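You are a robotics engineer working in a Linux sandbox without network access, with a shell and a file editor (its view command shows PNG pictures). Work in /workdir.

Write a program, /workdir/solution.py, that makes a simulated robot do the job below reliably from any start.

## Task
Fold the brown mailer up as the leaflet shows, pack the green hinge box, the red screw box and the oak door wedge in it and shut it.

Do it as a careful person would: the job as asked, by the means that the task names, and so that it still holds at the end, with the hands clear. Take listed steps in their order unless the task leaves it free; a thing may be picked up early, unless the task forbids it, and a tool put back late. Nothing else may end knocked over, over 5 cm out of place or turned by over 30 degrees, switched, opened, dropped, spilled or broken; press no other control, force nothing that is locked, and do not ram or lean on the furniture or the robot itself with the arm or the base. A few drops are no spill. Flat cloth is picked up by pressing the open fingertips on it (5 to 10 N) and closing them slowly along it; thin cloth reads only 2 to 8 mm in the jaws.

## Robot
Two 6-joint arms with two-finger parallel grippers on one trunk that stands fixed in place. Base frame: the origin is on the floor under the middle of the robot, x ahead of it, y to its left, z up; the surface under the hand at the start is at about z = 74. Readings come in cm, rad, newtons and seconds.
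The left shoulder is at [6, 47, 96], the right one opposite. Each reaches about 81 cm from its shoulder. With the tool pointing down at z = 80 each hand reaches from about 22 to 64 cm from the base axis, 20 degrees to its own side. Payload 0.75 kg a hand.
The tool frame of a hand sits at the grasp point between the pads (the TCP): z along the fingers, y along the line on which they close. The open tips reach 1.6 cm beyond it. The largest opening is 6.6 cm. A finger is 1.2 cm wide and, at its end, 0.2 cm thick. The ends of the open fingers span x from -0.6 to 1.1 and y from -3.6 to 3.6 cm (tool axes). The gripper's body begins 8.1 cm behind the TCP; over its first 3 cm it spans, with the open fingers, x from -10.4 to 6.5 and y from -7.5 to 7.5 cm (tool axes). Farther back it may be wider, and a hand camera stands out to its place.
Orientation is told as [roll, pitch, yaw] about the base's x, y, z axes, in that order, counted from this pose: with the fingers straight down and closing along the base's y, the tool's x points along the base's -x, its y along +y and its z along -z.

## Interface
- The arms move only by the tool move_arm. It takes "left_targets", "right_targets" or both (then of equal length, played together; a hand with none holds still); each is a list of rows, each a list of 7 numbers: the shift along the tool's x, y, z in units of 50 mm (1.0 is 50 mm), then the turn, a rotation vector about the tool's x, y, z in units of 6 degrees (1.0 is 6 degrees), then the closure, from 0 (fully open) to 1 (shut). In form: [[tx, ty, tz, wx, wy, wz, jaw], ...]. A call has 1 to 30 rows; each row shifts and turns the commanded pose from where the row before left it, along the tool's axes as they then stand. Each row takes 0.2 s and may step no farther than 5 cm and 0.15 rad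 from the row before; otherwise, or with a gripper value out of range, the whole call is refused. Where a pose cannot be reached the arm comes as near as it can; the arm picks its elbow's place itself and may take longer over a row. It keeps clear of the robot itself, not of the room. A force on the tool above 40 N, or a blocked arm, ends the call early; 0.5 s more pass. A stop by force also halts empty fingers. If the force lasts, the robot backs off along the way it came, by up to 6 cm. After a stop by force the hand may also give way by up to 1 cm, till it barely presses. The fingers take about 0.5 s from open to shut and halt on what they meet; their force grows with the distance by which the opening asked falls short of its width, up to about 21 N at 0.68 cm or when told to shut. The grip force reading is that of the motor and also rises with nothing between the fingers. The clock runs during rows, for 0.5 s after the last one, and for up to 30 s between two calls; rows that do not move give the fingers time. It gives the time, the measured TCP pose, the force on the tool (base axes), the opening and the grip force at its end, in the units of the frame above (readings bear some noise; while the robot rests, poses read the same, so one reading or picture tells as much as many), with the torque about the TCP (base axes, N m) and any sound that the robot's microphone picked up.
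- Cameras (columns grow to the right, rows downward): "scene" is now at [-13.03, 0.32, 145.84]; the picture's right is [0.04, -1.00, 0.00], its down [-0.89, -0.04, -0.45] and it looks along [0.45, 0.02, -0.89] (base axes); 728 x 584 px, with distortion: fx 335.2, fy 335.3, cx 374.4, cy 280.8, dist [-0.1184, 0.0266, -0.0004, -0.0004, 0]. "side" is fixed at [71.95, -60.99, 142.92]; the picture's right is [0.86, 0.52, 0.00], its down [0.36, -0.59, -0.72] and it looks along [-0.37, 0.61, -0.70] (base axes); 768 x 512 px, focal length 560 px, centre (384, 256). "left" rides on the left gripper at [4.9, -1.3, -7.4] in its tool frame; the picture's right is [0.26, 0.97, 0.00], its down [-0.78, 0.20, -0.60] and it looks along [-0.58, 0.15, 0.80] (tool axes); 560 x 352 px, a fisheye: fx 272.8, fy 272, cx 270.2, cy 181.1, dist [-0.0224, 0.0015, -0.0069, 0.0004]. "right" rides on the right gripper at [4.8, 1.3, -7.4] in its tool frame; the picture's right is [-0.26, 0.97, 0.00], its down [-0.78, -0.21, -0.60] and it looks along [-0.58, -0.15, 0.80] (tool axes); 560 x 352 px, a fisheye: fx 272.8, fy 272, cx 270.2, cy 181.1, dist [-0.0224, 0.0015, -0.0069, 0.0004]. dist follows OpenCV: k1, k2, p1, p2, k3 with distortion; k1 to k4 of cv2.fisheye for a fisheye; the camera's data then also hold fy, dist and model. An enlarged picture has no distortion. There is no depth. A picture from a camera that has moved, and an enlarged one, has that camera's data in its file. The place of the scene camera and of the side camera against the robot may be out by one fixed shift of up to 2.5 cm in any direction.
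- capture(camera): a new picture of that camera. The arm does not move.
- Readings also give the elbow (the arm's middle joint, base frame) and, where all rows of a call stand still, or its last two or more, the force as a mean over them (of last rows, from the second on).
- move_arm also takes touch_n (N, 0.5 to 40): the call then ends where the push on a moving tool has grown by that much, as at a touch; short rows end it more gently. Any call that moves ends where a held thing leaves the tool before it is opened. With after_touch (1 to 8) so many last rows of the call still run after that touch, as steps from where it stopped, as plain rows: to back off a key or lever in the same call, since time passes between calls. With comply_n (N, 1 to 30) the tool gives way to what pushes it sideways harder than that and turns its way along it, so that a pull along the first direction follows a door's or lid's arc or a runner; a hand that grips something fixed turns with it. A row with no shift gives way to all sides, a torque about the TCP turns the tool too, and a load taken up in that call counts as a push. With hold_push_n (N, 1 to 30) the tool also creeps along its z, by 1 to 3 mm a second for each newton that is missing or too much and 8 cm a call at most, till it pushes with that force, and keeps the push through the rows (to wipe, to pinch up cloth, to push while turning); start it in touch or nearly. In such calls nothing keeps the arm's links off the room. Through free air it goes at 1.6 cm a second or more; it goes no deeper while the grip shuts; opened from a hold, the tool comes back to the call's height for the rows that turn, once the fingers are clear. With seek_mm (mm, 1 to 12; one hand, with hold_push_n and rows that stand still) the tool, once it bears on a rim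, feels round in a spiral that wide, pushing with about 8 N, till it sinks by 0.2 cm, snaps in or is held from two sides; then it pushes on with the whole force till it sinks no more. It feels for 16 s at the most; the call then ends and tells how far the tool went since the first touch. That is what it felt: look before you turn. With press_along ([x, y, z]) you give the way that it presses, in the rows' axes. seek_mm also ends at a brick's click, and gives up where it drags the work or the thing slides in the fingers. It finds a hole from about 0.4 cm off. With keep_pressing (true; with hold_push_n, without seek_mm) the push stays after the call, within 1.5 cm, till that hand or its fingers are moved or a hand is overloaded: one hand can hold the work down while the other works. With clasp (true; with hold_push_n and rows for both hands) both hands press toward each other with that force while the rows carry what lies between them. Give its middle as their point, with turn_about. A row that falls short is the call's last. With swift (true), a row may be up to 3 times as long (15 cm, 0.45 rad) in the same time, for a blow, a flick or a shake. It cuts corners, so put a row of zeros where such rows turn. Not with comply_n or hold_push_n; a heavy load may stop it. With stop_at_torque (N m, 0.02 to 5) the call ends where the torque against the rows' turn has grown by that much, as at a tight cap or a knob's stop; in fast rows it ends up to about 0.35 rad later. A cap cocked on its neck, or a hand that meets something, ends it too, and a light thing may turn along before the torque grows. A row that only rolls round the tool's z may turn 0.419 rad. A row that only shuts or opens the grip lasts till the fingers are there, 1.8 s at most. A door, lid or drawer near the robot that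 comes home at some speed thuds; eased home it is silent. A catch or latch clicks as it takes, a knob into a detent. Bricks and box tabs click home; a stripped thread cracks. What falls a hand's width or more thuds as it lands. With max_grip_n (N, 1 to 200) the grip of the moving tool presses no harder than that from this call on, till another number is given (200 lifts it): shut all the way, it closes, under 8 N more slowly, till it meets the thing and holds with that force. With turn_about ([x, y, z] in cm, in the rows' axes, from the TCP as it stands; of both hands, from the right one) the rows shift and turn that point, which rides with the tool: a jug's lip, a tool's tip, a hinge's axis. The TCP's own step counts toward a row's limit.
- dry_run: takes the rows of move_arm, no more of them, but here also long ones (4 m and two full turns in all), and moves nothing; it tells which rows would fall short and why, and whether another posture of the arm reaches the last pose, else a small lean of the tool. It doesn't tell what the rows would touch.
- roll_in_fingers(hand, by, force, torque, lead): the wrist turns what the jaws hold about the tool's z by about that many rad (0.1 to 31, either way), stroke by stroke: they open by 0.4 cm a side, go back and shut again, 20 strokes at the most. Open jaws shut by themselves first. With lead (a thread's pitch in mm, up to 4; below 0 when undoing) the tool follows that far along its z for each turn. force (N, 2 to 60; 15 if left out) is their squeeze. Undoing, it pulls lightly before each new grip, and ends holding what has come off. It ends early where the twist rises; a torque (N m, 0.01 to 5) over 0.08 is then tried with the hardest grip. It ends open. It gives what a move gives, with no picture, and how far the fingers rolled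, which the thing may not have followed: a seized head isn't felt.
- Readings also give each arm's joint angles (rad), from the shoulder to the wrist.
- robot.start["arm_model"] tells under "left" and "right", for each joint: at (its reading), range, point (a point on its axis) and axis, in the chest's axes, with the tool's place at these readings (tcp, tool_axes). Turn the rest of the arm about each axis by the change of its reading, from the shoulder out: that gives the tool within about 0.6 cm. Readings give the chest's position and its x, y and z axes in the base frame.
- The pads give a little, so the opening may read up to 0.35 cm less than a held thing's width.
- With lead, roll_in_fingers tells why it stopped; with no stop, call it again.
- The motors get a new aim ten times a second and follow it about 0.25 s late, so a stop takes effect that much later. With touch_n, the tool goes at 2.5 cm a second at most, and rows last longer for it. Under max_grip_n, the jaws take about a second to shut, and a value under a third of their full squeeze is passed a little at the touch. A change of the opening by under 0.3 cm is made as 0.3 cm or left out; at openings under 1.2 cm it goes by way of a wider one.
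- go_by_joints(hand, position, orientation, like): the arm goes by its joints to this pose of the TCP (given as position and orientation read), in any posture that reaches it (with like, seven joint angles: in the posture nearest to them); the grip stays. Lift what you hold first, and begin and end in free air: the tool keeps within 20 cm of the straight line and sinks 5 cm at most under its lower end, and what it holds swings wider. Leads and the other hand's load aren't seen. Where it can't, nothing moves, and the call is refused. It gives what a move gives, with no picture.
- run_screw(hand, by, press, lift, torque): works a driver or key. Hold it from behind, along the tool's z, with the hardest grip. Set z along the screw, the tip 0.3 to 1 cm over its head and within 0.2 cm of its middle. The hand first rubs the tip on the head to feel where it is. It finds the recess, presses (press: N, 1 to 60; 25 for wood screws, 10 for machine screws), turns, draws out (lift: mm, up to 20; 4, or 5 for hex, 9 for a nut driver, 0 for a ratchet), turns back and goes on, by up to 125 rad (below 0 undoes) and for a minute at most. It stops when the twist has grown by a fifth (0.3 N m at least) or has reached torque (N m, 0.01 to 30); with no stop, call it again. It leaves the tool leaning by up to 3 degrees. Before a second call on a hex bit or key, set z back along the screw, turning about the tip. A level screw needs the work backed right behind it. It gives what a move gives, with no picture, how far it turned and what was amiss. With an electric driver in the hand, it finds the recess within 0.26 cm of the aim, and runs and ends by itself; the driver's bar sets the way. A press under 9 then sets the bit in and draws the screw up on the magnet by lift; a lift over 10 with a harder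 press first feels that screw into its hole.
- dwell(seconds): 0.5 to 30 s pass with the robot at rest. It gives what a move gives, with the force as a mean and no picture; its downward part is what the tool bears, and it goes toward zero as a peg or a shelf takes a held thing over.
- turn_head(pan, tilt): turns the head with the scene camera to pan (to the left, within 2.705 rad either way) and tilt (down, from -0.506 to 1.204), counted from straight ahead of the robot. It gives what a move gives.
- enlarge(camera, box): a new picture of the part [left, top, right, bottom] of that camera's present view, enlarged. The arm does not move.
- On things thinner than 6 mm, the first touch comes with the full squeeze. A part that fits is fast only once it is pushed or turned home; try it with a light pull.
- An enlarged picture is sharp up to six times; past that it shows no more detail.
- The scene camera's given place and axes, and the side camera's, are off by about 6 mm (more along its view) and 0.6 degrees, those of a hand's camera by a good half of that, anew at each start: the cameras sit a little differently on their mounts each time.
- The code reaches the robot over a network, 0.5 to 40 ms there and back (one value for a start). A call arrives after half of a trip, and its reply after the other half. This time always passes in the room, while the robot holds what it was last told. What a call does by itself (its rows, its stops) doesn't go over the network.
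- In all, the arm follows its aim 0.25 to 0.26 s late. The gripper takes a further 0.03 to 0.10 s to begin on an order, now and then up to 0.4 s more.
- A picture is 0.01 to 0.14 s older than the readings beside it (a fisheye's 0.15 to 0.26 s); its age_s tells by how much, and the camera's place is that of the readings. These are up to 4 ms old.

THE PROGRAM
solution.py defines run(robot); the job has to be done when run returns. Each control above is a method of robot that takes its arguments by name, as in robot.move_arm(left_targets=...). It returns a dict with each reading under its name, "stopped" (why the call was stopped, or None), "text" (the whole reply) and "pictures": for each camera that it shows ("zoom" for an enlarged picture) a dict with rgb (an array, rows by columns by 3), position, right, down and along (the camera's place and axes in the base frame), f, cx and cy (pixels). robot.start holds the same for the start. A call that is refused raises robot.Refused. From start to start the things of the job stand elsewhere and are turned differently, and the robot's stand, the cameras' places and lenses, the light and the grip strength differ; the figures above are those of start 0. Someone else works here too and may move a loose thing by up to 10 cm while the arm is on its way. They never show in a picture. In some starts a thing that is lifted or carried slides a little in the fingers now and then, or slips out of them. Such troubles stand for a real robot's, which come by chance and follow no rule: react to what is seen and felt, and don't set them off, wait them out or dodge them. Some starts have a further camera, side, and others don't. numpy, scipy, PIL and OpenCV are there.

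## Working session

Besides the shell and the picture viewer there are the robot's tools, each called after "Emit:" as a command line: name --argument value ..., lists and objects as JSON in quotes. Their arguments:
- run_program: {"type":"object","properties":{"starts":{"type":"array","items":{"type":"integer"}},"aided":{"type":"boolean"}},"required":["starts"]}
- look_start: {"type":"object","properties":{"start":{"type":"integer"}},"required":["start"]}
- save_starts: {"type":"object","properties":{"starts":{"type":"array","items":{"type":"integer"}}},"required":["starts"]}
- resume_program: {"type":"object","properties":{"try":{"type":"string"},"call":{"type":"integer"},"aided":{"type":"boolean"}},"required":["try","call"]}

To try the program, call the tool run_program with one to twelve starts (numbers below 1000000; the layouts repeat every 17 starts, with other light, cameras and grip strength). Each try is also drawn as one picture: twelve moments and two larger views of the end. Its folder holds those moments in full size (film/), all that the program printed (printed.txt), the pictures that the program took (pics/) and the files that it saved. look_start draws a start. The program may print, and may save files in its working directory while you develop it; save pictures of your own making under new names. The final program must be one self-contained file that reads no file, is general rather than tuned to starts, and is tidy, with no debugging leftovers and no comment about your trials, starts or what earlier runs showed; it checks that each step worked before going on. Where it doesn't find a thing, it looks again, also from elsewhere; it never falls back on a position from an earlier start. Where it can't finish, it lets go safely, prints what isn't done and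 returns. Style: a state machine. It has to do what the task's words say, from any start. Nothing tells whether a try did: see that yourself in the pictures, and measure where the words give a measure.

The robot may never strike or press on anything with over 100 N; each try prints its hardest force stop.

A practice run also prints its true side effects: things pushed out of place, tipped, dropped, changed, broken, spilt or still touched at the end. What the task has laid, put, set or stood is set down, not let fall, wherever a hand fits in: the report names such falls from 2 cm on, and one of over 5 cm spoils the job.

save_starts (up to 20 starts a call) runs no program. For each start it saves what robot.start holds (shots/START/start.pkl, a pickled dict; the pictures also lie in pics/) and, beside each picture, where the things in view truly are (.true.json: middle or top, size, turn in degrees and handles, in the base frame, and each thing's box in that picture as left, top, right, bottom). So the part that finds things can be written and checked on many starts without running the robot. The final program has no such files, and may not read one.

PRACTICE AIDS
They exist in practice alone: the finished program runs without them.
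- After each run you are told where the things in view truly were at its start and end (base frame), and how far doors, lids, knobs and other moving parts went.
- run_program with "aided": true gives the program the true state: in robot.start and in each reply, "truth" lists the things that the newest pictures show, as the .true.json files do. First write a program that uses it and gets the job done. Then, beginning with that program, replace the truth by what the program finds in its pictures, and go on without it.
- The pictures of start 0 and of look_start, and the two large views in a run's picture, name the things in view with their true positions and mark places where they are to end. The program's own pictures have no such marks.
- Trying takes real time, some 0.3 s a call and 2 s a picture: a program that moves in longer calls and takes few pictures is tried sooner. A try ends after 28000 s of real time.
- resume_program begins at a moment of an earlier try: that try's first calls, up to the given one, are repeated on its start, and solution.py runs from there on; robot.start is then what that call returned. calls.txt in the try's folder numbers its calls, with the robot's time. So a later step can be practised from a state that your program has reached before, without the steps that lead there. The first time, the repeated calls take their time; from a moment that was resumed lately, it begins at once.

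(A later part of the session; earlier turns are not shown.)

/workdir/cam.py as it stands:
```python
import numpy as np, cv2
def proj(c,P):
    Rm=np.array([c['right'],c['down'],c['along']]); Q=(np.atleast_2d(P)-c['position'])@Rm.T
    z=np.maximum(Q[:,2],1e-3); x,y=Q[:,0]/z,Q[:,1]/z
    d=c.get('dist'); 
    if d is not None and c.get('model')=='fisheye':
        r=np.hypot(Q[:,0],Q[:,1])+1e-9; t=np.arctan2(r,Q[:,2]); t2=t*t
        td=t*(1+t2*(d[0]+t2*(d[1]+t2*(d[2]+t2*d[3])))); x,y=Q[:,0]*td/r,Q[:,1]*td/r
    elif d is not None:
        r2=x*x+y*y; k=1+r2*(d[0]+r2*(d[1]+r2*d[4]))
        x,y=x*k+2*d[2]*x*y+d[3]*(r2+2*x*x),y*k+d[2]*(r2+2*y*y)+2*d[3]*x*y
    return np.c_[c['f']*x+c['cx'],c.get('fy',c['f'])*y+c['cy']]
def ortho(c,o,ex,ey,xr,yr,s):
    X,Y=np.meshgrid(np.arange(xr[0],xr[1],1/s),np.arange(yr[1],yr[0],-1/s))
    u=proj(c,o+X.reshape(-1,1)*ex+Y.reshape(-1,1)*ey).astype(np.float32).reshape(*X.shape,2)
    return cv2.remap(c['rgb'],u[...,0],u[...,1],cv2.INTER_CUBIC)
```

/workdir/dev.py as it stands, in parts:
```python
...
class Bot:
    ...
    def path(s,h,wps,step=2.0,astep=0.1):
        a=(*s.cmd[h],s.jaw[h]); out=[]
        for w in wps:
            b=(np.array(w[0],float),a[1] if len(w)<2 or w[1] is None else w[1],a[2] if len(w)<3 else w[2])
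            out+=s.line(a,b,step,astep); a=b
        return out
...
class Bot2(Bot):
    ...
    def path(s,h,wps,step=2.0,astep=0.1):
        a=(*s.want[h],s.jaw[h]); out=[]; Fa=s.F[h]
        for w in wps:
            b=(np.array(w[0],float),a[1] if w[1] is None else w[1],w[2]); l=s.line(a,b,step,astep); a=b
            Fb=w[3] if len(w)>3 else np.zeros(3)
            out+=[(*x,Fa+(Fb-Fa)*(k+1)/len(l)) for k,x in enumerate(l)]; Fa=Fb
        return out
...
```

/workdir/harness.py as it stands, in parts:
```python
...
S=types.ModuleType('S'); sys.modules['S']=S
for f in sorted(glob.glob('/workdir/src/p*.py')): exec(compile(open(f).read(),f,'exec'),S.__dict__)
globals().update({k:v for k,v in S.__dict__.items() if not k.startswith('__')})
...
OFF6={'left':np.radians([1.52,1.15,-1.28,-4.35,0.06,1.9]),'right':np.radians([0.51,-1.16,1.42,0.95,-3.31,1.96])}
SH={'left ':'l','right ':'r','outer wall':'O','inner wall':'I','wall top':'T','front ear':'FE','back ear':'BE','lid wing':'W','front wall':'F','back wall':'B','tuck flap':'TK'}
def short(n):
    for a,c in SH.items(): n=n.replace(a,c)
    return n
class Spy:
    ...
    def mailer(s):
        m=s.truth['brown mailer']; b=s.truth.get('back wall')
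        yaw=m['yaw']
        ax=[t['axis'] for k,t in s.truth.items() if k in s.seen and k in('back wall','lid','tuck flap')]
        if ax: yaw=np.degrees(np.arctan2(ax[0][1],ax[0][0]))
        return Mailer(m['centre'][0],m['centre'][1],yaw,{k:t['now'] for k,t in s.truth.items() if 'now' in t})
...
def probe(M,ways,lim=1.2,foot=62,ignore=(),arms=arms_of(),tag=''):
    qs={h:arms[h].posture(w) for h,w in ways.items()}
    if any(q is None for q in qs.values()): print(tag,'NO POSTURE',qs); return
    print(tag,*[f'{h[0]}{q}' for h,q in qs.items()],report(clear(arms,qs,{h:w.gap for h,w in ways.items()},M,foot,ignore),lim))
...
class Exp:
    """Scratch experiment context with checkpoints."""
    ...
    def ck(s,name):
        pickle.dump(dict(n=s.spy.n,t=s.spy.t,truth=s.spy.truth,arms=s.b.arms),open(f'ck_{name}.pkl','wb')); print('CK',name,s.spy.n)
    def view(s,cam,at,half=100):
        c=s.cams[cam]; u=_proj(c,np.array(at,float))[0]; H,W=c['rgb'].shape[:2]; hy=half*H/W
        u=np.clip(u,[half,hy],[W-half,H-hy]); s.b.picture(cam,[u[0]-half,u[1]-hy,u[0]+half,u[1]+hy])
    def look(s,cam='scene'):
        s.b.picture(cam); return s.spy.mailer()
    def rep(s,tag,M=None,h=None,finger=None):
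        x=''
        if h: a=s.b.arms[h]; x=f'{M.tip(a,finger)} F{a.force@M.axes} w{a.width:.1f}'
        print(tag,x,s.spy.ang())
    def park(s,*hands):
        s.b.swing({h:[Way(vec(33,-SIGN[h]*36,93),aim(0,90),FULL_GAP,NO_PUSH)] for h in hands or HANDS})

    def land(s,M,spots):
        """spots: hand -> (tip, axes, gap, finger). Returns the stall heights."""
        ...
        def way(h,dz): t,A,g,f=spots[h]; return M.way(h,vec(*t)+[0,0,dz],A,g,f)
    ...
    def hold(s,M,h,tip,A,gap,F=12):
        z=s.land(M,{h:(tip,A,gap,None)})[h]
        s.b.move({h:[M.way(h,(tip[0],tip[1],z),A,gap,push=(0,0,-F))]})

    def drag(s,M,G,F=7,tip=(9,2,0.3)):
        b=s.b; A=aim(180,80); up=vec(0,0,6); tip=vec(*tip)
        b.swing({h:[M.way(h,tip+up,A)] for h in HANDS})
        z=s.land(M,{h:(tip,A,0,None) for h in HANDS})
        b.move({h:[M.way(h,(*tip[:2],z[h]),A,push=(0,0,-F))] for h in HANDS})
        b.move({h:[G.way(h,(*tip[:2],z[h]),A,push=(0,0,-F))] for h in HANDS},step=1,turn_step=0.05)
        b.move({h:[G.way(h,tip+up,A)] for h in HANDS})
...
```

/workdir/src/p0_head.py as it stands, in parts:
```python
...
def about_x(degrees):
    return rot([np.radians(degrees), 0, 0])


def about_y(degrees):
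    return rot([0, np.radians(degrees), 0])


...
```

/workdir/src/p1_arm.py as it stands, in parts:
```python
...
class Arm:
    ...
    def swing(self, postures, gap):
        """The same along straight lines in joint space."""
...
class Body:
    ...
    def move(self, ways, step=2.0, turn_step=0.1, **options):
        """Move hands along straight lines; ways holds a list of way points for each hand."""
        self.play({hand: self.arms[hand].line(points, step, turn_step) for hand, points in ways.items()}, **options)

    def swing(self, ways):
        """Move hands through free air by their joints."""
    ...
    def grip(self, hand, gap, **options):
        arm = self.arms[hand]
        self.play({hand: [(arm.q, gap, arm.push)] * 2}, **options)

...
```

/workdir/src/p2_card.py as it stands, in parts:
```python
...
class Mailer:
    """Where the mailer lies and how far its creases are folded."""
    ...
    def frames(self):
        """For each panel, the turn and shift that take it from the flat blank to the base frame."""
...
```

```bash
cd /workdir && cat >> harness.py <<'E'
def table(rows,step=5):
    rows=np.array(rows,float); ts=np.r_[np.arange(rows[0,0],rows[-1,0],step),rows[-1,0]]
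    return np.array([np.interp(ts,rows[:,0],c) for c in rows.T]).T
E
cat > solution.py <<'E'
import sys; sys.path.insert(0,'/workdir')
from harness import *
def run(robot):
    e=Exp(robot,(20,'pinch')); b=e.b; L,R=LEFT,RIGHT; M=e.spy.mailer(); out=(1,0,0); Y=15.7
    H=aim(90,66)
    b.move({R:[M.way(R,(1,18,5),aim(150,65),4)]}); b.swing({R:[M.way(R,(-1,-3.8,5),H,4)]}); e.hold(M,R,(-1,-3.8,0.3),H,4,16); M=e.look(); e.rep('held',M,L)
    def at(th,F=0):
        w=np.interp(th,[0,110],[40,5]); t,s=Mailer(0,0,0,{'back wall':th,'right lid wing':w}).frames()['right lid wing']
        return M.way(L,t@vec(10.8,Y,0.15)+s-[0,0,74],t@aim(180+np.interp(th,[0,140],[0,25]),0,-90),0,push=about_x(th)@vec(0,0,F))
    for a,c in ((0,40),(40,80),(80,100),(100,110)):
        b.move({L:[at(t,1+t/50) for t in np.arange(a+5,c+1,5)]},step=1.2,turn_step=0.12); e.rep(c,M,L)
    e.view('side',M.origin+[0,0,5],130)
    b.move({L:[at(t) for t in np.arange(105,49,-5)]},step=1.5,turn_step=0.14); e.rep('back',M,L)
    w=at(50)._replace(gap=5); b.grip(L,5); b.move({L:[w._replace(p=w.p-7*w.R[:,2])],R:[M.way(R,(-1,-3.8,6),H,4)]})
    M=e.look(); e.rep('free'); e.ck('lifted')
    e.drag(M,Mailer(38,0,-90),tip=(9,0,0.3)); M=e.look(); e.rep('dragged'); e.ck('back1')
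    H=aim(90,47)
    def push(th,X,r,az,p,F=0): return M.way(L,about_x(th)@vec(X,r,-0.45)+[0,FLOOR_Y,0.15],aim(180+az,p),push=about_x(th)@vec(0,0,F))
    b.move({L:[M.way(L,(19,3,8),aim(180,80))]})
    b.swing({L:[push(36,17,11,5,6)],R:[M.way(R,(-1,-4.3,5),H,4)]}); e.hold(M,R,(-1,-4.3,0.3),H,4,16); M=e.look()
    b.move({L:[push(38,6,11,8,6)]}); e.rep('in',M,L)
    T=table([(45,6,11,10,6,0),(65,6,9,18,12,1.5),(90,6,6.2,22,22,4),(110,6,5.2,22,30,5.5),(125,6,5,22,33,7),(145,6,5,22,36,9)])
    for k in range(0,len(T),3):
        b.move({L:[push(*t) for t in T[k:k+3]]},step=1.0,turn_step=0.12); e.look('side'); e.rep(T[k:k+3][-1,0],M,L)
    e.view('side',M.origin+[0,0,5],130)
    b.move({L:[push(*t[:5]) for t in T[:8:-1]]+[push(65,6,6.5,22,22),push(65,17,7,22,22)]},step=1.5); e.rep('back',M,L)
    b.move({R:[M.way(R,(-1,-6,6),H,4)]}); e.park(); e.look(); e.rep('done'); e.ck('back2')
E
```

```text
(no output)
```

Emit:
resume_program --try "020_start6" --call 26 --aided true

```text
start 6: the program ran to its end; ended at 111 s after 51 calls; force stops 0; side effects: none; picture: runs/023_start6/film.png
truly, at the start (base frame, cm): brown mailer middle [32.4, -5.9, 74.1], turned -98.0 degrees; green hinge box middle [24.9, 40.8, 74.9], turned -17.0 degrees; brown mailer inside top [32.8, -5.9, 74.3], turned -98.0 degrees; red screw box middle [28.6, -34.8, 74.9], turned -167.0 degrees; oak door wedge middle [42.0, -30.8, 74.9], turned 155.0 degrees; brown mailer right back ear middle [39.4, -18.7, 74.1], turned to 0.0 degrees (shut 90.0, open 0.0); brown mailer right lid wing middle [48.3, -18.9, 74.1], turned to 0.0 degrees (shut 90.0, open 0.0); brown mailer right wall top middle [30.2, -22.0, 74.1], turned to 0.0 degrees (shut 90.0, open 0.0); brown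 mailer left outer wall middle [34.1, 6.7, 74.1], turned to -0.0 degrees (shut 90.0, open 0.0); brown mailer right inner wall middle [29.7, -25.4, 74.1], turned to 0.0 degrees (shut 90.0, open 0.0); brown mailer left wall top middle [34.6, 10.2, 74.1], turned to 0.0 degrees (shut 90.0, open 0.0); brown mailer right outer wall middle [30.7, -18.5, 74.1], turned to -0.0 degrees (shut 90.0, open 0.0); brown mailer left inner wall middle [35.0, 13.6, 74.1], turned to 0.0 degrees (shut 90.0, open 0.0); brown mailer left back ear middle [42.6, 4.6, 74.1], turned to 0.0 degrees (shut 90.0, open 0.0); brown mailer left front ear middle [25.4, 6.9, 74.1], turned to -0.0 degrees (shut 90.0, open 0.0); brown mailer back wall middle [41.1, -7.1, 74.1], turned to -0.0 degrees (shut 90.0, open 0.0)
truly, at the end (base frame, cm): brown mailer middle [36.4, -0.6, 74.1], turned -87.0 degrees; green hinge box middle [24.9, 40.8, 74.9], turned -17.0 degrees; brown mailer inside top [36.8, -0.6, 74.3], turned -87.0 degrees; red screw box middle [28.6, -34.8, 74.9], turned -167.0 degrees; oak door wedge middle [42.0, -30.8, 74.9], turned 155.0 degrees; brown mailer right inner wall middle [37.3, -20.3, 74.2], turned to -0.0 degrees (shut 90.0, open 0.0); brown mailer left inner wall middle [35.4, 19.0, 74.2], turned to 0.1 degrees (shut 90.0, open 0.0); brown mailer right wall top middle [37.1, -16.8, 74.2], turned to 0.1 degrees (shut 90.0, open 0.0); brown mailer left wall top middle [35.6, 15.6, 74.2], turned to 0.2 degrees (shut 90.0, open 0.0); brown mailer right outer wall middle [37.0, -13.4, 74.2], turned to 0.0 degrees (shut 90.0, open 0.0); brown mailer right front ear middle [28.3, -12.8, 74.2], turned to 0.3 degrees (shut 90.0, open 0.0); brown mailer left lid wing middle [46.5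, 10.5, 84.9], turned to 18.9 degrees (shut 90.0, open 0.0); brown mailer left outer wall middle [35.8, 12.1, 74.2], turned to 0.1 degrees (shut 90.0, open 0.0); brown mailer right lid wing middle [48.2, -10.9, 84.5], turned to 0.1 degrees (shut 90.0, open 0.0); brown mailer right back ear middle [43.9, -12.0, 76.8], turned to -1.0 degrees (shut 90.0, open 0.0); brown mailer left back ear middle [42.8, 11.4, 76.8], turned to -1.0 degrees (shut 90.0, open 0.0)
truly, parts that move: brown mailer right back ear turns from 90 (shut) to 0 (open) degrees: 0 at the start, -1 to 0.1 on the way, -1 at the end; brown mailer right lid wing turns from 90 (shut) to 0 (open) degrees: 0 at the start, 0 to 0.2 on the way, 0.1 at the end; brown mailer right wall top turns from 90 (shut) to 0 (open) degrees: 0 at the start, 0 to 0.2 on the way, 0.1 at the end; brown mailer left outer wall turns from 90 (shut) to 0 (open) degrees: -0 at the start, -0 to 1.2 on the way, 0.1 at the end; brown mailer right inner wall turns from 90 (shut) to 0 (open) degrees: 0 at the start, 0 to 0 on the way, -0 at the end; brown mailer left wall top turns from 90 (shut) to 0 (open) degrees: 0 at the start, 0 to 0.3 on the way, 0.2 at the end; brown mailer right outer wall turns from 90 (shut) to 0 (open) degrees: -0 at the start, -0 to 1.2 on the way, 0 at the end; brown mailer left inner wall turns from 90 (shut) to 0 (open) degrees: 0 at the start, 0 to 0.1 on the way, 0.1 at the end
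  land right (-1, -3.8, 0.3) err 0.33 d 0.5 F [ -6.1 -11.8  18.6]
held [10.02 15.15  1.6 ] F[ 0.39 -1.    4.7 ] w0.2 lW=37 |[32.9, 0.5, 74.1] -89 t0
40 [10.26 12.69  7.72] F[ 3.98  7.66 -4.4 ] w0.2 B=22 F=8 lW=27 lid=8 |[32.8, 0.4, 74.9] -89 t8
80 [10.65  6.74 10.43] F[ 1.06  6.29 -4.1 ] w0.2 B=72 F=4 lW=15 lid=3 |[32.8, 0.5, 74.6] -89 t4
100 [10.77  3.33 10.09] F[ 1.46  6.39 -4.7 ] w0.2 B=96 F=3 lW=9 |[32.7, 0.5, 74.4] -89 t3
110 [11.03  2.61  9.92] F[ 2.09  8.98 -1.1 ] w0.3 B=97 F=3 lW=7 lid=5 |[32.5, 0.6, 74.4] -87 t3
back [10.58 10.75  7.82] F[-3.96 -5.86  1.4 ] w0.2 B=46 lW=23 lid=4 |[32.6, 0.5, 74.1] -88 t0
free  B=42 lW=19 |[32.5, 0.2, 74.1] -88 t0
CK lifted 42
  land left [9.  0.  0.3] err 0.14 d 0.5 F [-4.   6.9 15.6]
  land right [9.  0.  0.3] err 0.07 d 0.5 F [-4.3 -6.2 15.6]
dragged  B=39 lW~19 |[37.1, 0.0, 74.1] -89 t0
CK back1 51
  land right (-1, -4.3, 0.3) err 0.50 d 0.1 F [-3.4 -7.9 10.4]
in [ 5.81 14.55  6.55] F[-3.46 -6.37  3.4 ] w0.0 B=45 lW=21 |[37.0, 0.0, 74.1] -89 t0
55.0 [ 6.   11.61  7.75] F[ 1.67  6.58 -5.1 ] w0.0 B=58 lW=21 |[37.0, 0.0, 74.1] -89 t0
70.0 [6.   8.67 7.65] F[ 1.77  6.88 -4.2 ] w0.0 B=72 lW=19 |[37.0, 0.0, 74.1] -89 t0
85.0 [5.86 6.08 6.55] F[ 1.97  6.58 -3.4 ] w0.0 B=87 lW=19 |[37.0, 0.0, 74.1] -89 t0
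100.0 [5.87 4.36 5.67] F[2.28 8.08 0.1 ] w0.0 B=103 lW=19 |[37.0, 0.0, 74.1] -89 t0
115.0 [5.91 3.2  4.75] F[2.89 8.97 0.4 ] w0.0 B=121 lW=19 lid=-3 |[37.0, 0.0, 74.1] -89 t0
130.0 [6.01 2.52 4.41] F[ 4.71 11.15  3.9 ] w0.0 B=127 lW=19 lid=-11 |[36.8, 0.0, 74.1] -88 t0
145.0 [6.   2.05 4.  ] F[ 5.   10.05  8.7 ] w0.0 B=135 lW=19 lid=-21 |[36.8, 0.0, 74.1] -88 t0
back [16.85  8.7   6.22] F[ 1.35  5.29 -4.3 ] w0.0 B=65 lW=19 lid~-21 |[36.8, 0.0, 74.1] -88 t0
done  B~64 lW=19 lid~-6 |[36.4, -0.6, 74.1] -87 t0
CK back2 77
```

```bash
cd /workdir
cat > t1.py <<'E'
from harness import *
for cx in (36.4,):
 for roll in (90,-90):
  for th,X,u,z,lean in ((0,1.9,7.4,0,8),(60,1.9,2.1,5.9,8),(26,4.5,6.8,0.9,15),(73,4.5,1.25,4.1,15),(110,4.5,-1.5,4.4,15),(140,4.5,-3.8,2.9,15)):
    M=Mailer(cx,0,-90,{'back wall':66,'left lid wing':19,'front wall':th})
    probe(M,{LEFT:M.way(LEFT,(X,-FLOOR_Y-u,z),about_y(lean)@aim(90,80,roll),6.5,(0,-1,0)),RIGHT:M.way(RIGHT,(2.5,2,0.3),aim(180,60),3)},tag=(cx,th,),foot=62,lim=1.5)
E
python3 t1.py
```

```text
(36.4, 0) l[ 1.19  0.67  1.65 -0.19  0.64  2.91] r[ 0.81  0.76  1.57  0.74  0.54 -1.36] r.rail/lid=-0.1 l.rail/deck=-0.1 r.rail/rW=0.0 r.rail/B=1.0 r.finger/B=1.2 r.rail/rBE=1.4
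(36.4, 60) l[ 1.09  0.61  1.52 -0.12  0.82  2.74] r[ 0.81  0.76  1.57  0.74  0.54 -1.36] r.rail/lid=-0.1 l.finger/right arm=-0.0 r.rail/rW=0.0 l.rail/right arm=0.8 r.rail/B=1.0 r.finger/B=1.2 r.rail/rBE=1.4
(36.4, 26) l[ 1.13  0.55  1.86 -0.12  0.42  2.82] r[ 0.81  0.76  1.57  0.74  0.54 -1.36] r.rail/lid=-0.1 r.rail/rW=0.0 l.rail/deck=0.6 r.rail/B=1.0 r.finger/B=1.2 r.rail/rBE=1.4
(36.4, 73) l[ 1.01  0.54  1.73 -0.02  0.55  2.62] r[ 0.81  0.76  1.57  0.74  0.54 -1.36] l.finger/F=-0.1 r.rail/lid=-0.1 r.rail/rW=0.0 r.rail/B=1.0 r.finger/B=1.2 r.rail/rBE=1.4
(36.4, 110) l[0.96 0.57 1.66 0.01 0.59 2.55] r[ 0.81  0.76  1.57  0.74  0.54 -1.36] l.cube/right arm=-0.3 r.rail/lid=-0.1 r.rail/rW=0.0 r.rail/F=0.7 r.rail/B=1.0 l.finger/F=1.0 r.rail/rFE=1.2 r.finger/B=1.2 r.finger/F=1.3 r.rail/rBE=1.4
(36.4, 140) l[0.92 0.64 1.6  0.03 0.59 2.49] r[ 0.81  0.76  1.57  0.74  0.54 -1.36] l.cube/right arm=-0.1 r.rail/lid=-0.1 r.rail/rW=0.0 r.finger/F=0.1 r.cube/rFE=0.7 r.rail/B=1.0 l.finger/F=1.2 r.finger/B=1.2 r.rail/rBE=1.4 r.finger/rFE=1.4 r.cube/F=1.5
(36.4, 0) l[ 1.19  0.67  1.65 -0.19  0.64 -0.23] r[ 0.81  0.76  1.57  0.74  0.54 -1.36] r.rail/lid=-0.1 l.rail/deck=-0.1 r.rail/rW=0.0 r.rail/B=1.0 r.finger/B=1.2 r.rail/rBE=1.4
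(36.4, 60) l[ 1.09  0.61  1.52 -0.12  0.82 -0.4 ] r[ 0.81  0.76  1.57  0.74  0.54 -1.36] r.rail/lid=-0.1 l.finger/right arm=0.0 r.rail/rW=0.0 l.rail/right arm=0.8 r.rail/B=1.0 r.finger/B=1.2 r.rail/rBE=1.4
(36.4, 26) l[ 1.13  0.55  1.86 -0.12  0.42 -0.32] r[ 0.81  0.76  1.57  0.74  0.54 -1.36] r.rail/lid=-0.1 r.rail/rW=0.0 l.rail/deck=0.6 r.rail/B=1.0 r.finger/B=1.2 r.rail/rBE=1.4
(36.4, 73) l[ 1.01  0.54  1.73 -0.02  0.55 -0.52] r[ 0.81  0.76  1.57  0.74  0.54 -1.36] l.finger/F=-0.1 r.rail/lid=-0.1 r.rail/rW=0.0 r.rail/B=1.0 r.finger/B=1.2 r.rail/rBE=1.4
(36.4, 110) l[ 0.96  0.58  1.66  0.01  0.59 -0.59] r[ 0.81  0.76  1.57  0.74  0.54 -1.36] r.rail/lid=-0.1 r.rail/rW=0.0 l.d405/right arm=0.5 r.rail/F=0.7 r.rail/B=1.0 l.finger/F=1.0 r.rail/rFE=1.2 r.finger/B=1.2 r.finger/F=1.3 r.rail/rBE=1.4
(36.4, 140) l[ 0.92  0.64  1.59  0.03  0.59 -0.65] r[ 0.81  0.76  1.57  0.74  0.54 -1.36] r.rail/lid=-0.1 r.rail/rW=0.0 r.finger/F=0.1 l.d405/right arm=0.3 r.cube/rFE=0.7 r.rail/B=1.0 l.finger/F=1.2 r.finger/B=1.2 r.rail/rBE=1.4 r.finger/rFE=1.4 r.cube/F=1.5
```

```bash
cd /workdir && cat > t1.py <<'E'
from harness import *
cx=41
for H,ht,g in ((aim(180,55),(3,2,0.3),3),(aim(195,52),(3,2,0.3),3),(aim(165,55),(3,2,0.3),3)):
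  print()
  for th,X,u,z,lean in ((0,1.9,7.4,0,8),(65,1.9,2.6,5.7,8)):
    M=Mailer(cx,0,-90,{'back wall':66,'left lid wing':19,'front wall':th})
    probe(M,{LEFT:M.way(LEFT,(X,-FLOOR_Y-u,z),about_y(lean)@aim(90,78,-90),6.5,(0,-1,0)),RIGHT:M.way(RIGHT,ht,H,g)},tag=(cx,th,),foot=62,lim=1.5)
  for th,u,z,p in ((20,7.5,0.8,45),(20,4.8,0.8,45),(60,3,4,45),(100,-0.3,5,45),(120,-2,4.5,45),(140,-3.5,3.5,45)):
    M=Mailer(cx,0,-90,{'back wall':66,'left lid wing':19,'front wall':th})
    probe(M,{LEFT:M.way(LEFT,(3,-FLOOR_Y-u,z),aim(100,p)),RIGHT:M.way(RIGHT,ht,H,g)},tag=(cx,th,),foot=62,lim=1.5,ignore=('back','lid'))
E
python3 t1.py
```

```text
(41, 0) l[ 1.11  0.71  1.57 -0.21  0.66 -0.29] r[ 0.71  0.83  1.46  0.87  0.61 -1.54] r.rail/rW=-0.1 r.rail/lid=0.0 r.rail/B=0.6 r.rail/rBE=0.7 r.finger/B=1.1 r.finger/rBE=1.2
(41, 65) l[ 1.03  0.66  1.43 -0.15  0.83 -0.44] r[ 0.71  0.83  1.46  0.87  0.61 -1.54] r.rail/rW=-0.1 r.rail/lid=0.0 r.rail/B=0.6 r.rail/rBE=0.7 l.finger/right arm=1.0 r.finger/B=1.1 r.finger/rBE=1.2
(41, 20) l[ 1.41  0.73  1.79 -1.25  0.78  2.24] r[ 0.71  0.83  1.46  0.87  0.61 -1.54] l.cube/deck=-1.5 l.rail/deck=-0.1 l.motor/deck=0.1
(41, 20) l[ 1.34  0.74  1.77 -1.27  0.75  2.21] r[ 0.71  0.83  1.46  0.87  0.61 -1.54] l.finger/F=0.8 l.cube/deck=1.2 l.motor/deck=1.3
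(41, 60) l[ 1.3   0.67  1.76 -1.22  0.75  2.08] r[ 0.71  0.83  1.46  0.87  0.61 -1.54] l.finger/F=0.7
(41, 100) l[ 1.23  0.66  1.72 -1.2   0.72  1.99] r[ 0.71  0.83  1.46  0.87  0.61 -1.54] r.rail/rFE=0.8 r.rail/F=0.8 l.finger/F=1.5
(41, 120) l[ 1.19  0.69  1.69 -1.21  0.7   1.97] r[ 0.71  0.83  1.46  0.87  0.61 -1.54] r.finger/F=0.3 r.finger/rFE=0.5 r.rail/F=0.9 r.rail/rFE=1.2
(41, 140) l[ 1.16  0.73  1.66 -1.23  0.68  1.97] r[ 0.71  0.83  1.46  0.87  0.61 -1.54] r.finger/F=-0.0 r.finger/rFE=0.6 r.cube/rFE=0.6

(41, 0) l[ 1.11  0.71  1.57 -0.21  0.66 -0.29] r[ 0.66  0.91  1.32  0.87  0.84 -1.76] r.finger/B=-0.1 r.rail/lid=-0.1 r.rail/rW=0.2 r.finger/lid=0.4 r.finger/rW=0.5 r.rail/B=0.7 r.finger/rBE=0.8 r.rail/rBE=0.9
(41, 65) l[ 1.03  0.66  1.43 -0.15  0.83 -0.44] r[ 0.66  0.91  1.32  0.87  0.84 -1.76] r.finger/B=-0.1 r.rail/lid=-0.1 r.rail/rW=0.2 r.finger/lid=0.4 r.finger/rW=0.5 r.rail/B=0.7 r.finger/rBE=0.8 r.rail/rBE=0.9
(41, 20) l[ 1.41  0.73  1.79 -1.25  0.78  2.24] r[ 0.66  0.91  1.32  0.87  0.84 -1.76] l.cube/deck=-1.5 l.rail/deck=-0.1 l.motor/deck=0.1
(41, 20) l[ 1.34  0.74  1.77 -1.27  0.75  2.21] r[ 0.66  0.91  1.32  0.87  0.84 -1.76] l.finger/F=0.8 l.cube/deck=1.2 l.motor/deck=1.3
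(41, 60) l[ 1.3   0.67  1.76 -1.22  0.75  2.08] r[ 0.66  0.91  1.32  0.87  0.84 -1.76] l.finger/F=0.7
(41, 100) l[ 1.23  0.66  1.72 -1.2   0.72  1.99] r[ 0.66  0.91  1.32  0.87  0.84 -1.76] r.rail/rFE=1.0 r.rail/F=1.2 l.finger/F=1.5
(41, 120) l[ 1.19  0.69  1.69 -1.21  0.7   1.97] r[ 0.66  0.91  1.32  0.87  0.84 -1.76] r.rail/rFE=0.9 r.finger/F=1.1 r.rail/F=1.5
(41, 140) l[ 1.16  0.73  1.66 -1.23  0.68  1.97] r[ 0.66  0.91  1.32  0.87  0.84 -1.76] r.finger/F=-0.1 r.finger/rFE=0.7

(41, 0) l[ 1.11  0.71  1.57 -0.21  0.66 -0.29] r[ 0.76  0.78  1.57  0.9   0.39 -1.33] r.rail/rW=0.7 r.rail/lid=0.7 r.rail/rBE=0.8 r.rail/B=1.4
(41, 65) l[ 1.03  0.66  1.43 -0.15  0.83 -0.44] r[ 0.76  0.78  1.57  0.9   0.39 -1.33] r.rail/rW=0.7 r.rail/lid=0.7 r.rail/rBE=0.8 l.finger/right arm=1.2 r.rail/F=1.3 r.rail/B=1.4
(41, 20) l[ 1.41  0.73  1.79 -1.25  0.78  2.24] r[ 0.76  0.78  1.57  0.9   0.39 -1.33] l.cube/deck=-1.5 l.rail/deck=-0.1 l.motor/deck=0.1
(41, 20) l[ 1.34  0.74  1.77 -1.27  0.75  2.21] r[ 0.76  0.78  1.57  0.9   0.39 -1.33] l.finger/F=0.8 l.cube/deck=1.2 l.motor/deck=1.3
(41, 60) l[ 1.3   0.67  1.76 -1.22  0.75  2.08] r[ 0.76  0.78  1.57  0.9   0.39 -1.33] l.finger/F=0.7
(41, 100) l[ 1.23  0.66  1.72 -1.2   0.72  1.99] r[ 0.76  0.78  1.57  0.9   0.39 -1.33] r.rail/F=0.4 r.finger/F=0.8 r.cube/rFE=1.4 r.finger/rFE=1.4 r.rail/rFE=1.4 l.finger/F=1.5
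(41, 120) l[ 1.19  0.69  1.69 -1.21  0.7   1.97] r[ 0.76  0.78  1.57  0.9   0.39 -1.33] r.finger/F=-0.1 r.cube/rFE=-0.1 r.cube/F=0.7 r.rail/F=0.9 r.finger/rFE=1.1 r.rail/rFE=1.4
(41, 140) l[ 1.16  0.73  1.66 -1.23  0.68  1.97] r[ 0.76  0.78  1.57  0.9   0.39 -1.33] r.finger/F=-0.1 r.cube/rFE=0.0 r.finger/rFE=1.0 r.cube/F=1.2
```

```bash
cd /workdir && cat > solution.py <<'E'
import sys; sys.path.insert(0,'/workdir')
from harness import *
def run(robot):
    e=Exp(robot,(23,'back2')); b=e.b; L,R=LEFT,RIGHT; M=e.look(); out=(0,-1,0)
    e.drag(M,Mailer(41,0,-90),tip=(9,-0.5,0.3)); M=e.look(); e.rep('dragged'); e.ck('front0')
    H=aim(180,56); ht=(3,2,0.3); F=13
    def way(X,u,z,lean=6,g=6.5,push=(0,0,0),p=78): return M.way(L,(X,-FLOOR_Y-u,z),about_y(lean)@aim(90,p,-90),g,out,push)
    b.swing({R:[M.way(R,(3,2,6),H,3)],L:[way(1.9,7.4,6)]})
    z=e.land(M,{R:(ht,H,3,None),L:((1.9,-13,0),about_y(6)@aim(90,78,-90),6.5,out)}); z0=z[L]; M0=M
    def hold(F): return M0.way(R,(3,2,z[R]),H,3,push=(0,-F*0.5,-18))
    b.move({R:[hold(0)]}); M=e.look(); r=6.25
    b.move({R:[hold(F/2),hold(F)],L:[way(1.9,r,z0,push=(0,F/2,-2)),way(1.9,r,z0,push=(0,F,0))]},step=0.4); e.rep('edge',M,L,out)
    for ts in ((3,7,12,18,24,30),(36,42,48,54,60,66)):
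        Fs=[np.interp(t,[20,60],[F,6]) for t in ts]
        b.move({R:[hold(f*cos(t)) for t,f in zip(ts,Fs)],L:[way(1.9,r*cos(t),z0+r*sin(t),push=vec(0,cos(t),-sin(t))*f) for t,f in zip(ts,Fs)]},step=0.7); e.rep(ts[-1],M,L,out)
    b.move({R:[hold(0)],L:[way(1.9,5,4.5),way(3,7.2,3,12),way(5,7.2,1,18)]},step=1); e.look('side'); e.rep('seat',M,L,out)
    T=table([(25,5.3,1,6.5,0),(45,3.8,2.7,6.5,2),(73,1.25,4.2,6.5,4),(90,0.1,4.7,3,4.5),(110,-1.5,4.5,2.5,5.5),(125,-2.6,4.0,2.5,7),(145,-3.9,2.9,2.5,9)])
    for k in range(0,len(T),5):
        b.move({L:[way(5.5,u,z,22,g,vec(0,sin(t),cos(t))*f) for t,u,z,g,f in T[k:k+5]]},step=0.8); e.look('side'); e.rep(T[k:k+5][-1,0],M,L,out)
    e.view('side',M.origin+[0,0,5],130)
    b.move({L:[way(5.5,u,z,22,3.5) for t,u,z,g,f in T[:8:-1]]+[way(5.5,2.5,9,22,3.5)]},step=1.5); e.look('side'); e.rep('off')
    b.move({R:[M0.way(R,(3,1.5,2),H,3),M0.way(R,(6,0,10),H,3)]}); e.park(); e.look(); e.look('side'); e.rep('done'); e.ck('front')
E
```

```text
(no output)
```

Emit:
resume_program --try "023_start6" --call 77 --aided true

```text
start 6: the program ran to its end; ended at 154 s after 37 calls; force stops 0; side effects: none; picture: runs/024_start6/film.png
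truly, at the start (base frame, cm): brown mailer middle [32.4, -5.9, 74.1], turned -98.0 degrees; green hinge box middle [24.9, 40.8, 74.9], turned -17.0 degrees; brown mailer inside top [32.8, -5.9, 74.3], turned -98.0 degrees; red screw box middle [28.6, -34.8, 74.9], turned -167.0 degrees; oak door wedge middle [42.0, -30.8, 74.9], turned 155.0 degrees; brown mailer right back ear middle [39.4, -18.7, 74.1], turned to 0.0 degrees (shut 90.0, open 0.0); brown mailer right lid wing middle [48.3, -18.9, 74.1], turned to 0.0 degrees (shut 90.0, open 0.0); brown mailer right wall top middle [30.2, -22.0, 74.1], turned to 0.0 degrees (shut 90.0, open 0.0); brown mailer left outer wall middle [34.1, 6.7, 74.1], turned to -0.0 degrees (shut 90.0, open 0.0); brown mailer right inner wall middle [29.7, -25.4, 74.1], turned to 0.0 degrees (shut 90.0, open 0.0); brown mailer left wall top middle [34.6, 10.2, 74.1], turned to 0.0 degrees (shut 90.0, open 0.0); brown mailer right outer wall middle [30.7, -18.5, 74.1], turned to -0.0 degrees (shut 90.0, open 0.0); brown mailer left inner wall middle [35.0, 13.6, 74.1], turned to 0.0 degrees (shut 90.0, open 0.0); brown mailer left back ear middle [42.6, 4.6, 74.1], turned to 0.0 degrees (shut 90.0, open 0.0); brown mailer left front ear middle [25.4, 6.9, 74.1], turned to -0.0 degrees (shut 90.0, open 0.0); brown mailer back wall middle [41.1, -7.1, 74.1], turned to -0.0 degrees (shut 90.0, open 0.0)
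truly, at the end (base frame, cm): brown mailer middle [41.4, -0.5, 74.1], turned -93.0 degrees; green hinge box middle [24.9, 40.8, 74.9], turned -17.0 degrees; brown mailer inside top [41.8, -0.5, 74.3], turned -93.0 degrees; red screw box middle [28.6, -34.8, 74.9], turned -167.0 degrees; oak door wedge middle [42.0, -30.8, 74.9], turned 155.0 degrees; brown mailer right inner wall middle [40.5, -20.1, 74.2], turned to -0.1 degrees (shut 90.0, open 0.0); brown mailer left inner wall middle [42.4, 19.1, 74.2], turned to 0.0 degrees (shut 90.0, open 0.0); brown mailer right wall top middle [40.6, -16.7, 74.2], turned to -0.1 degrees (shut 90.0, open 0.0); brown mailer left wall top middle [42.2, 15.7, 74.2], turned to -0.1 degrees (shut 90.0, open 0.0); brown mailer right front ear middle [32.2, -11.8, 74.2], turned to 0.5 degrees (shut 90.0, open 0.0); brown mailer right outer wall middle [40.8, -13.2, 74.2], turned to 0.3 degrees (shut 90.0, open 0.0); brown mailer left front ear middle [33.4, 11.7, 74.2], turned to 0.1 degrees (shut 90.0, open 0.0); brown mailer left outer wall middle [42.1, 12.2, 74.2], turned to 0.2 degrees (shut 90.0, open 0.0); brown mailer right back ear middle [48.1, -12.6, 76.7], turned to -1.0 degrees (shut 90.0, open 0.0); brown mailer right lid wing middle [53.2, -11.9, 83.9], turned to 0.1 degrees (shut 90.0, open 0.0); brown mailer left back ear middle [49.3, 10.9, 76.7], turned to -1.0 degrees (shut 90.0, open 0.0)
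truly, parts that move: brown mailer right back ear turns from 90 (shut) to 0 (open) degrees: 0 at the start, -1 to 0.1 on the way, -1 at the end; brown mailer right lid wing turns from 90 (shut) to 0 (open) degrees: 0 at the start, 0 to 0.2 on the way, 0.1 at the end; brown mailer right wall top turns from 90 (shut) to 0 (open) degrees: 0 at the start, -0.1 to 0.2 on the way, -0.1 at the end; brown mailer left outer wall turns from 90 (shut) to 0 (open) degrees: -0 at the start, -0 to 1.2 on the way, 0.2 at the end; brown mailer right inner wall turns from 90 (shut) to 0 (open) degrees: 0 at the start, -0.1 to 0.1 on the way, -0.1 at the end; brown mailer left wall top turns from 90 (shut) to 0 (open) degrees: 0 at the start, -0.1 to 0.3 on the way, -0.1 at the end; brown mailer right outer wall turns from 90 (shut) to 0 (open) degrees: -0 at the start, -0 to 1.2 on the way, 0.3 at the end; brown mailer left inner wall turns from 90 (shut) to 0 (open) degrees: 0 at the start, 0 to 0.1 on the way, 0 at the end
  land left [ 9.  -0.5  0.3] err 0.06 d 0.5 F [-4.8  7.1 17. ]
  land right [ 9.  -0.5  0.3] err 0.06 d 0.5 F [-4.5 -7.1 16.8]
dragged  B~60 lW=19 lid~-6 |[40.3, -0.3, 74.2] -88 t0
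CK front0 86
  land right (3, 2, 0.3) err 0.44 d 0.1 F [-5.1 -5.1  9. ]
  land left (1.9, -13, 0) err 0.01 d 0.5 F [-6.6 10.6 16.9]
edge [  2.22 -11.52   0.04] F[ -7.03 -15.73   0.9 ] w6.6 B=59 lW~19 lid=-6 |[40.9, -0.3, 74.1] -89 t0
30 [ 4.04 -7.42  2.54] F[-0.15 -1.29 -2.9 ] w6.5 B=59 lW~19 lid=-6 |[41.6, -0.3, 74.1] -93 t0
66 [ 2.72 -7.77  4.98] F[-2.23 -0.71 -0.6 ] w6.5 B=59 lW~19 lid=-6 |[41.6, -0.3, 74.1] -93 t0
seat [  5.16 -12.85   1.11] F[ 4.56  1.42 -3.4 ] w6.5 B=59 lW~19 lid=-6 |[41.6, -0.3, 74.1] -93 t0
45.0 [ 5.42 -9.    3.05] F[ 0.26 -1.01 -3.7 ] w6.5 B=59 lW~19 lid=-6 |[41.6, -0.3, 74.1] -93 t0
70.0 [ 5.57 -6.11  4.74] F[ 0.68 -0.43 -2.7 ] w6.5 B=59 lW~19 lid=-6 |[41.6, -0.3, 74.1] -93 t0
95.0 [ 5.95 -4.2   5.25] F[-2.32 -3.01  0.5 ] w3.0 B=59 lW~19 lid=-6 |[41.6, -0.3, 74.1] -93 t0
120.0 [ 6.46 -2.29  3.98] F[-2.77 -4.19  1.8 ] w2.5 B=59 lW~19 lid~-6 |[41.6, -0.3, 74.1] -93 t0
145.0 [ 6.79 -1.02  2.04] F[-2.32 -3.01  1.2 ] w2.5 B=59 lW~19 lid~-6 |[41.6, -0.3, 74.1] -93 t0
off  B=59 lW~19 lid=-6 |[41.6, -0.4, 74.1] -93 t0
done  B~58 lW~19 lid~-6 |[41.4, -0.5, 74.1] -93 t0
CK front 114
```

```bash
cd /workdir
cat > solution.py <<'E'
import sys; sys.path.insert(0,'/workdir')
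from harness import *
def run(robot):
    e=Exp(robot,(23,'back1')); b=e.b; L,R=LEFT,RIGHT; M=e.spy.mailer()
    H=aim(90,45)
    def B(): e.look('side'); print('  t=%.0f'%e.spy.t,[(short(k),e.spy.truth[k]['now'],k in e.spy.seen) for k in('back wall','lid','left lid wing')])
    def push(th,X,r,az,p,F=0): return M.way(L,about_x(th)@vec(X,r,-0.45)+[0,FLOOR_Y,0.15],aim(180+az,p),push=about_x(th)@vec(0,0,F))
    b.move({L:[M.way(L,(19,3,8),aim(180,80))]})
    b.swing({L:[push(30,17,11,5,8)],R:[M.way(R,(-1,-4.3,5),H,4)]}); e.hold(M,R,(-1,-4.5,0.3),H,4,16); M=e.look(); B()
    b.move({L:[push(33,6,11,8,8)]}); e.rep('in',M,L)
    T=table([(45,6,11,10,6,0),(65,6,9,18,12,1.5),(90,6,6.2,22,22,4),(110,6,5.4,22,30,5.5),(125,6,5.4,22,33,8),(150,6,5.4,22,38,14)])
    b.move({L:[push(*t) for t in T]},step=1.0,turn_step=0.12); B(); e.rep('top',M,L)
    for k in range(2): b.robot.dwell(seconds=10); B()
    b.move({L:[push(*t[:5]) for t in T[:8:-1]]+[push(60,6,6.5,22,22),push(60,17,7,22,22)]},step=1.5); B()
    for s in (2,5,10,20,30,30): b.robot.dwell(seconds=s); B()
E
```

```text
(no output)
```

Emit:
resume_program --try "023_start6" --call 51 --aided true

```text
start 6: the program ran to its end; ended at 224 s after 28 calls; force stops 0; side effects: hp mailer is still touched; picture: runs/025_start6/film.png
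truly, at the start (base frame, cm): brown mailer middle [32.4, -5.9, 74.1], turned -98.0 degrees; green hinge box middle [24.9, 40.8, 74.9], turned -17.0 degrees; brown mailer inside top [32.8, -5.9, 74.3], turned -98.0 degrees; red screw box middle [28.6, -34.8, 74.9], turned -167.0 degrees; oak door wedge middle [42.0, -30.8, 74.9], turned 155.0 degrees; brown mailer right back ear middle [39.4, -18.7, 74.1], turned to 0.0 degrees (shut 90.0, open 0.0); brown mailer right lid wing middle [48.3, -18.9, 74.1], turned to 0.0 degrees (shut 90.0, open 0.0); brown mailer right wall top middle [30.2, -22.0, 74.1], turned to 0.0 degrees (shut 90.0, open 0.0); brown mailer left outer wall middle [34.1, 6.7, 74.1], turned to -0.0 degrees (shut 90.0, open 0.0); brown mailer right inner wall middle [29.7, -25.4, 74.1], turned to 0.0 degrees (shut 90.0, open 0.0); brown mailer left wall top middle [34.6, 10.2, 74.1], turned to 0.0 degrees (shut 90.0, open 0.0); brown mailer right outer wall middle [30.7, -18.5, 74.1], turned to -0.0 degrees (shut 90.0, open 0.0); brown mailer left inner wall middle [35.0, 13.6, 74.1], turned to 0.0 degrees (shut 90.0, open 0.0); brown mailer left back ear middle [42.6, 4.6, 74.1], turned to 0.0 degrees (shut 90.0, open 0.0); brown mailer left front ear middle [25.4, 6.9, 74.1], turned to -0.0 degrees (shut 90.0, open 0.0); brown mailer back wall middle [41.1, -7.1, 74.1], turned to -0.0 degrees (shut 90.0, open 0.0)
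truly, at the end (base frame, cm): brown mailer middle [36.5, -0.2, 74.1], turned -87.0 degrees; green hinge box middle [24.9, 40.8, 74.9], turned -17.0 degrees; brown mailer inside top [36.9, -0.2, 74.3], turned -87.0 degrees; red screw box middle [28.6, -34.8, 74.9], turned -167.0 degrees; oak door wedge middle [42.0, -30.8, 74.9], turned 155.0 degrees; brown mailer front wall middle [27.7, -0.6, 74.2], turned to 0.8 degrees (shut 90.0, open 0.0); brown mailer left back ear middle [42.5, 11.8, 77.1], turned to -12.3 degrees (shut 90.0, open 0.0); brown mailer left lid wing middle [43.9, 10.8, 85.8], turned to 18.8 degrees (shut 90.0, open 0.0); brown mailer back wall middle [42.5, 0.1, 77.3], turned to 83.6 degrees (shut 90.0, open 0.0); brown mailer left front ear middle [27.3, 11.2, 74.2], turned to 0.0 degrees (shut 90.0, open 0.0); brown mailer left inner wall middle [35.6, 19.5, 74.2], turned to 0.0 degrees (shut 90.0, open 0.0); brown mailer left outer wall middle [35.9, 12.6, 74.2], turned to 0.0 degrees (shut 90.0, open 0.0); brown mailer right front ear middle [28.4, -12.3, 74.2], turned to 0.1 degrees (shut 90.0, open 0.0); brown mailer left wall top middle [35.8, 16.0, 74.2], turned to 0.2 degrees (shut 90.0, open 0.0); brown mailer right outer wall middle [37.1, -12.9, 74.2], turned to 0.0 degrees (shut 90.0, open 0.0); brown mailer lid middle [45.0, 0.2, 85.5], turned to -16.8 degrees (shut 90.0, open 0.0)
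truly, parts that move: brown mailer right back ear turns from 90 (shut) to 0 (open) degrees: 0 at the start, -12.4 to 0.1 on the way, -12.4 at the end; brown mailer right lid wing turns from 90 (shut) to 0 (open) degrees: 0 at the start, 0 to 0.2 on the way, 0.1 at the end; brown mailer right wall top turns from 90 (shut) to 0 (open) degrees: 0 at the start, 0 to 0.2 on the way, 0.1 at the end; brown mailer left outer wall turns from 90 (shut) to 0 (open) degrees: -0 at the start, -0 to 1.2 on the way, 0 at the end; brown mailer right inner wall turns from 90 (shut) to 0 (open) degrees: 0 at the start, 0 to 0 on the way, 0 at the end; brown mailer left wall top turns from 90 (shut) to 0 (open) degrees: 0 at the start, 0 to 0.3 on the way, 0.2 at the end; brown mailer right outer wall turns from 90 (shut) to 0 (open) degrees: -0 at the start, -0 to 1.2 on the way, 0 at the end; brown mailer left inner wall turns from 90 (shut) to 0 (open) degrees: 0 at the start, 0 to 0.1 on the way, 0 at the end
  land right (-1, -4.5, 0.3) err 0.57 d 0.1 F [-0.7 -4.3  7.5]
  t=89 [('B', 38.8, True), ('lid', 0.3, False), ('lW', 18.6, True)]
in [ 5.83 14.97  5.62] F[-2.93 -6.44  2.9 ] w0.0 B=41 lW=21 |[36.9, -0.2, 74.1] -89 t0
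  t=97 [('B', 139.8, True), ('lid', -26.0, True), ('lW', 18.9, True)]
top [6.05 1.42 3.95] F[ 7.36 13.06 13.2 ] w0.0 B=140 lBE=-8 lW=19 lid=-26 |[36.7, -0.2, 74.1] -88 t0
  t=107 [('B', 144.6, True), ('lid', -32.6, True), ('lW', 18.9, True)]
  t=118 [('B', 146.5, True), ('lid', -35.1, True), ('lW', 18.9, True)]
  t=123 [('B', 83.7, True), ('lid', -16.8, True), ('lW', 18.9, True)]
  t=126 [('B', 83.7, True), ('lid', -16.8, True), ('lW', 18.9, True)]
  t=132 [('B', 83.6, True), ('lid', -16.8, True), ('lW', 18.9, True)]
  t=142 [('B', 83.6, True), ('lid', -16.8, True), ('lW', 18.9, True)]
  t=163 [('B', 83.6, True), ('lid', -16.8, True), ('lW', 18.8, True)]
  t=193 [('B', 83.6, True), ('lid', -16.8, True), ('lW', 18.8, True)]
  t=224 [('B', 83.6, True), ('lid', -16.8, True), ('lW', 18.8, True)]
```

```bash
cd /workdir && cat > solution.py <<'E'
import sys; sys.path.insert(0,'/workdir')
from harness import *
def run(robot):
    e=Exp(robot,(23,'back1')); b=e.b; L,R=LEFT,RIGHT; M=e.spy.mailer()
    H=aim(90,45)
    def B(tag): print(' ',tag,'t=%.0f'%e.spy.t,[(short(k),e.spy.truth[k]['now'],k in e.spy.seen) for k in('back wall','lid')])
    def push(th,X,r,az,p,F=0): return M.way(L,about_x(th)@vec(X,r,-0.45)+[0,FLOOR_Y,0.15],aim(180+az,p),push=about_x(th)@vec(0,0,F))
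    b.move({L:[M.way(L,(19,3,8),aim(180,80))]})
    b.swing({L:[push(30,17,11,5,8)],R:[M.way(R,(-1,-4.3,5),H,4)]}); e.hold(M,R,(-1,-4.5,0.3),H,4,16); M=e.look()
    b.move({L:[push(33,6,11,8,8)]}); e.look('side')
    T=table([(35,6,11,10,6,0),(65,6,9,18,12,1.5),(90,6,6.2,22,22,4),(110,6,5.4,22,30,5.5),(125,6,5.4,22,33,7),(150,6,5.4,22,38,12)])
    for top,dw in ((100,0),(100,0),(100,4),(100,20),(115,0),(115,0),(115,10)):
        U=T[T[:,0]<=top]
        b.move({L:[push(*t) for t in U]},step=1.5,turn_step=0.12); B('peak')
        if dw: b.robot.dwell(seconds=dw); B('dwell')
        b.move({L:[push(*t[:5]) for t in U[::-1]]},step=2); B('   rest')
E
```

```text
(no output)
```

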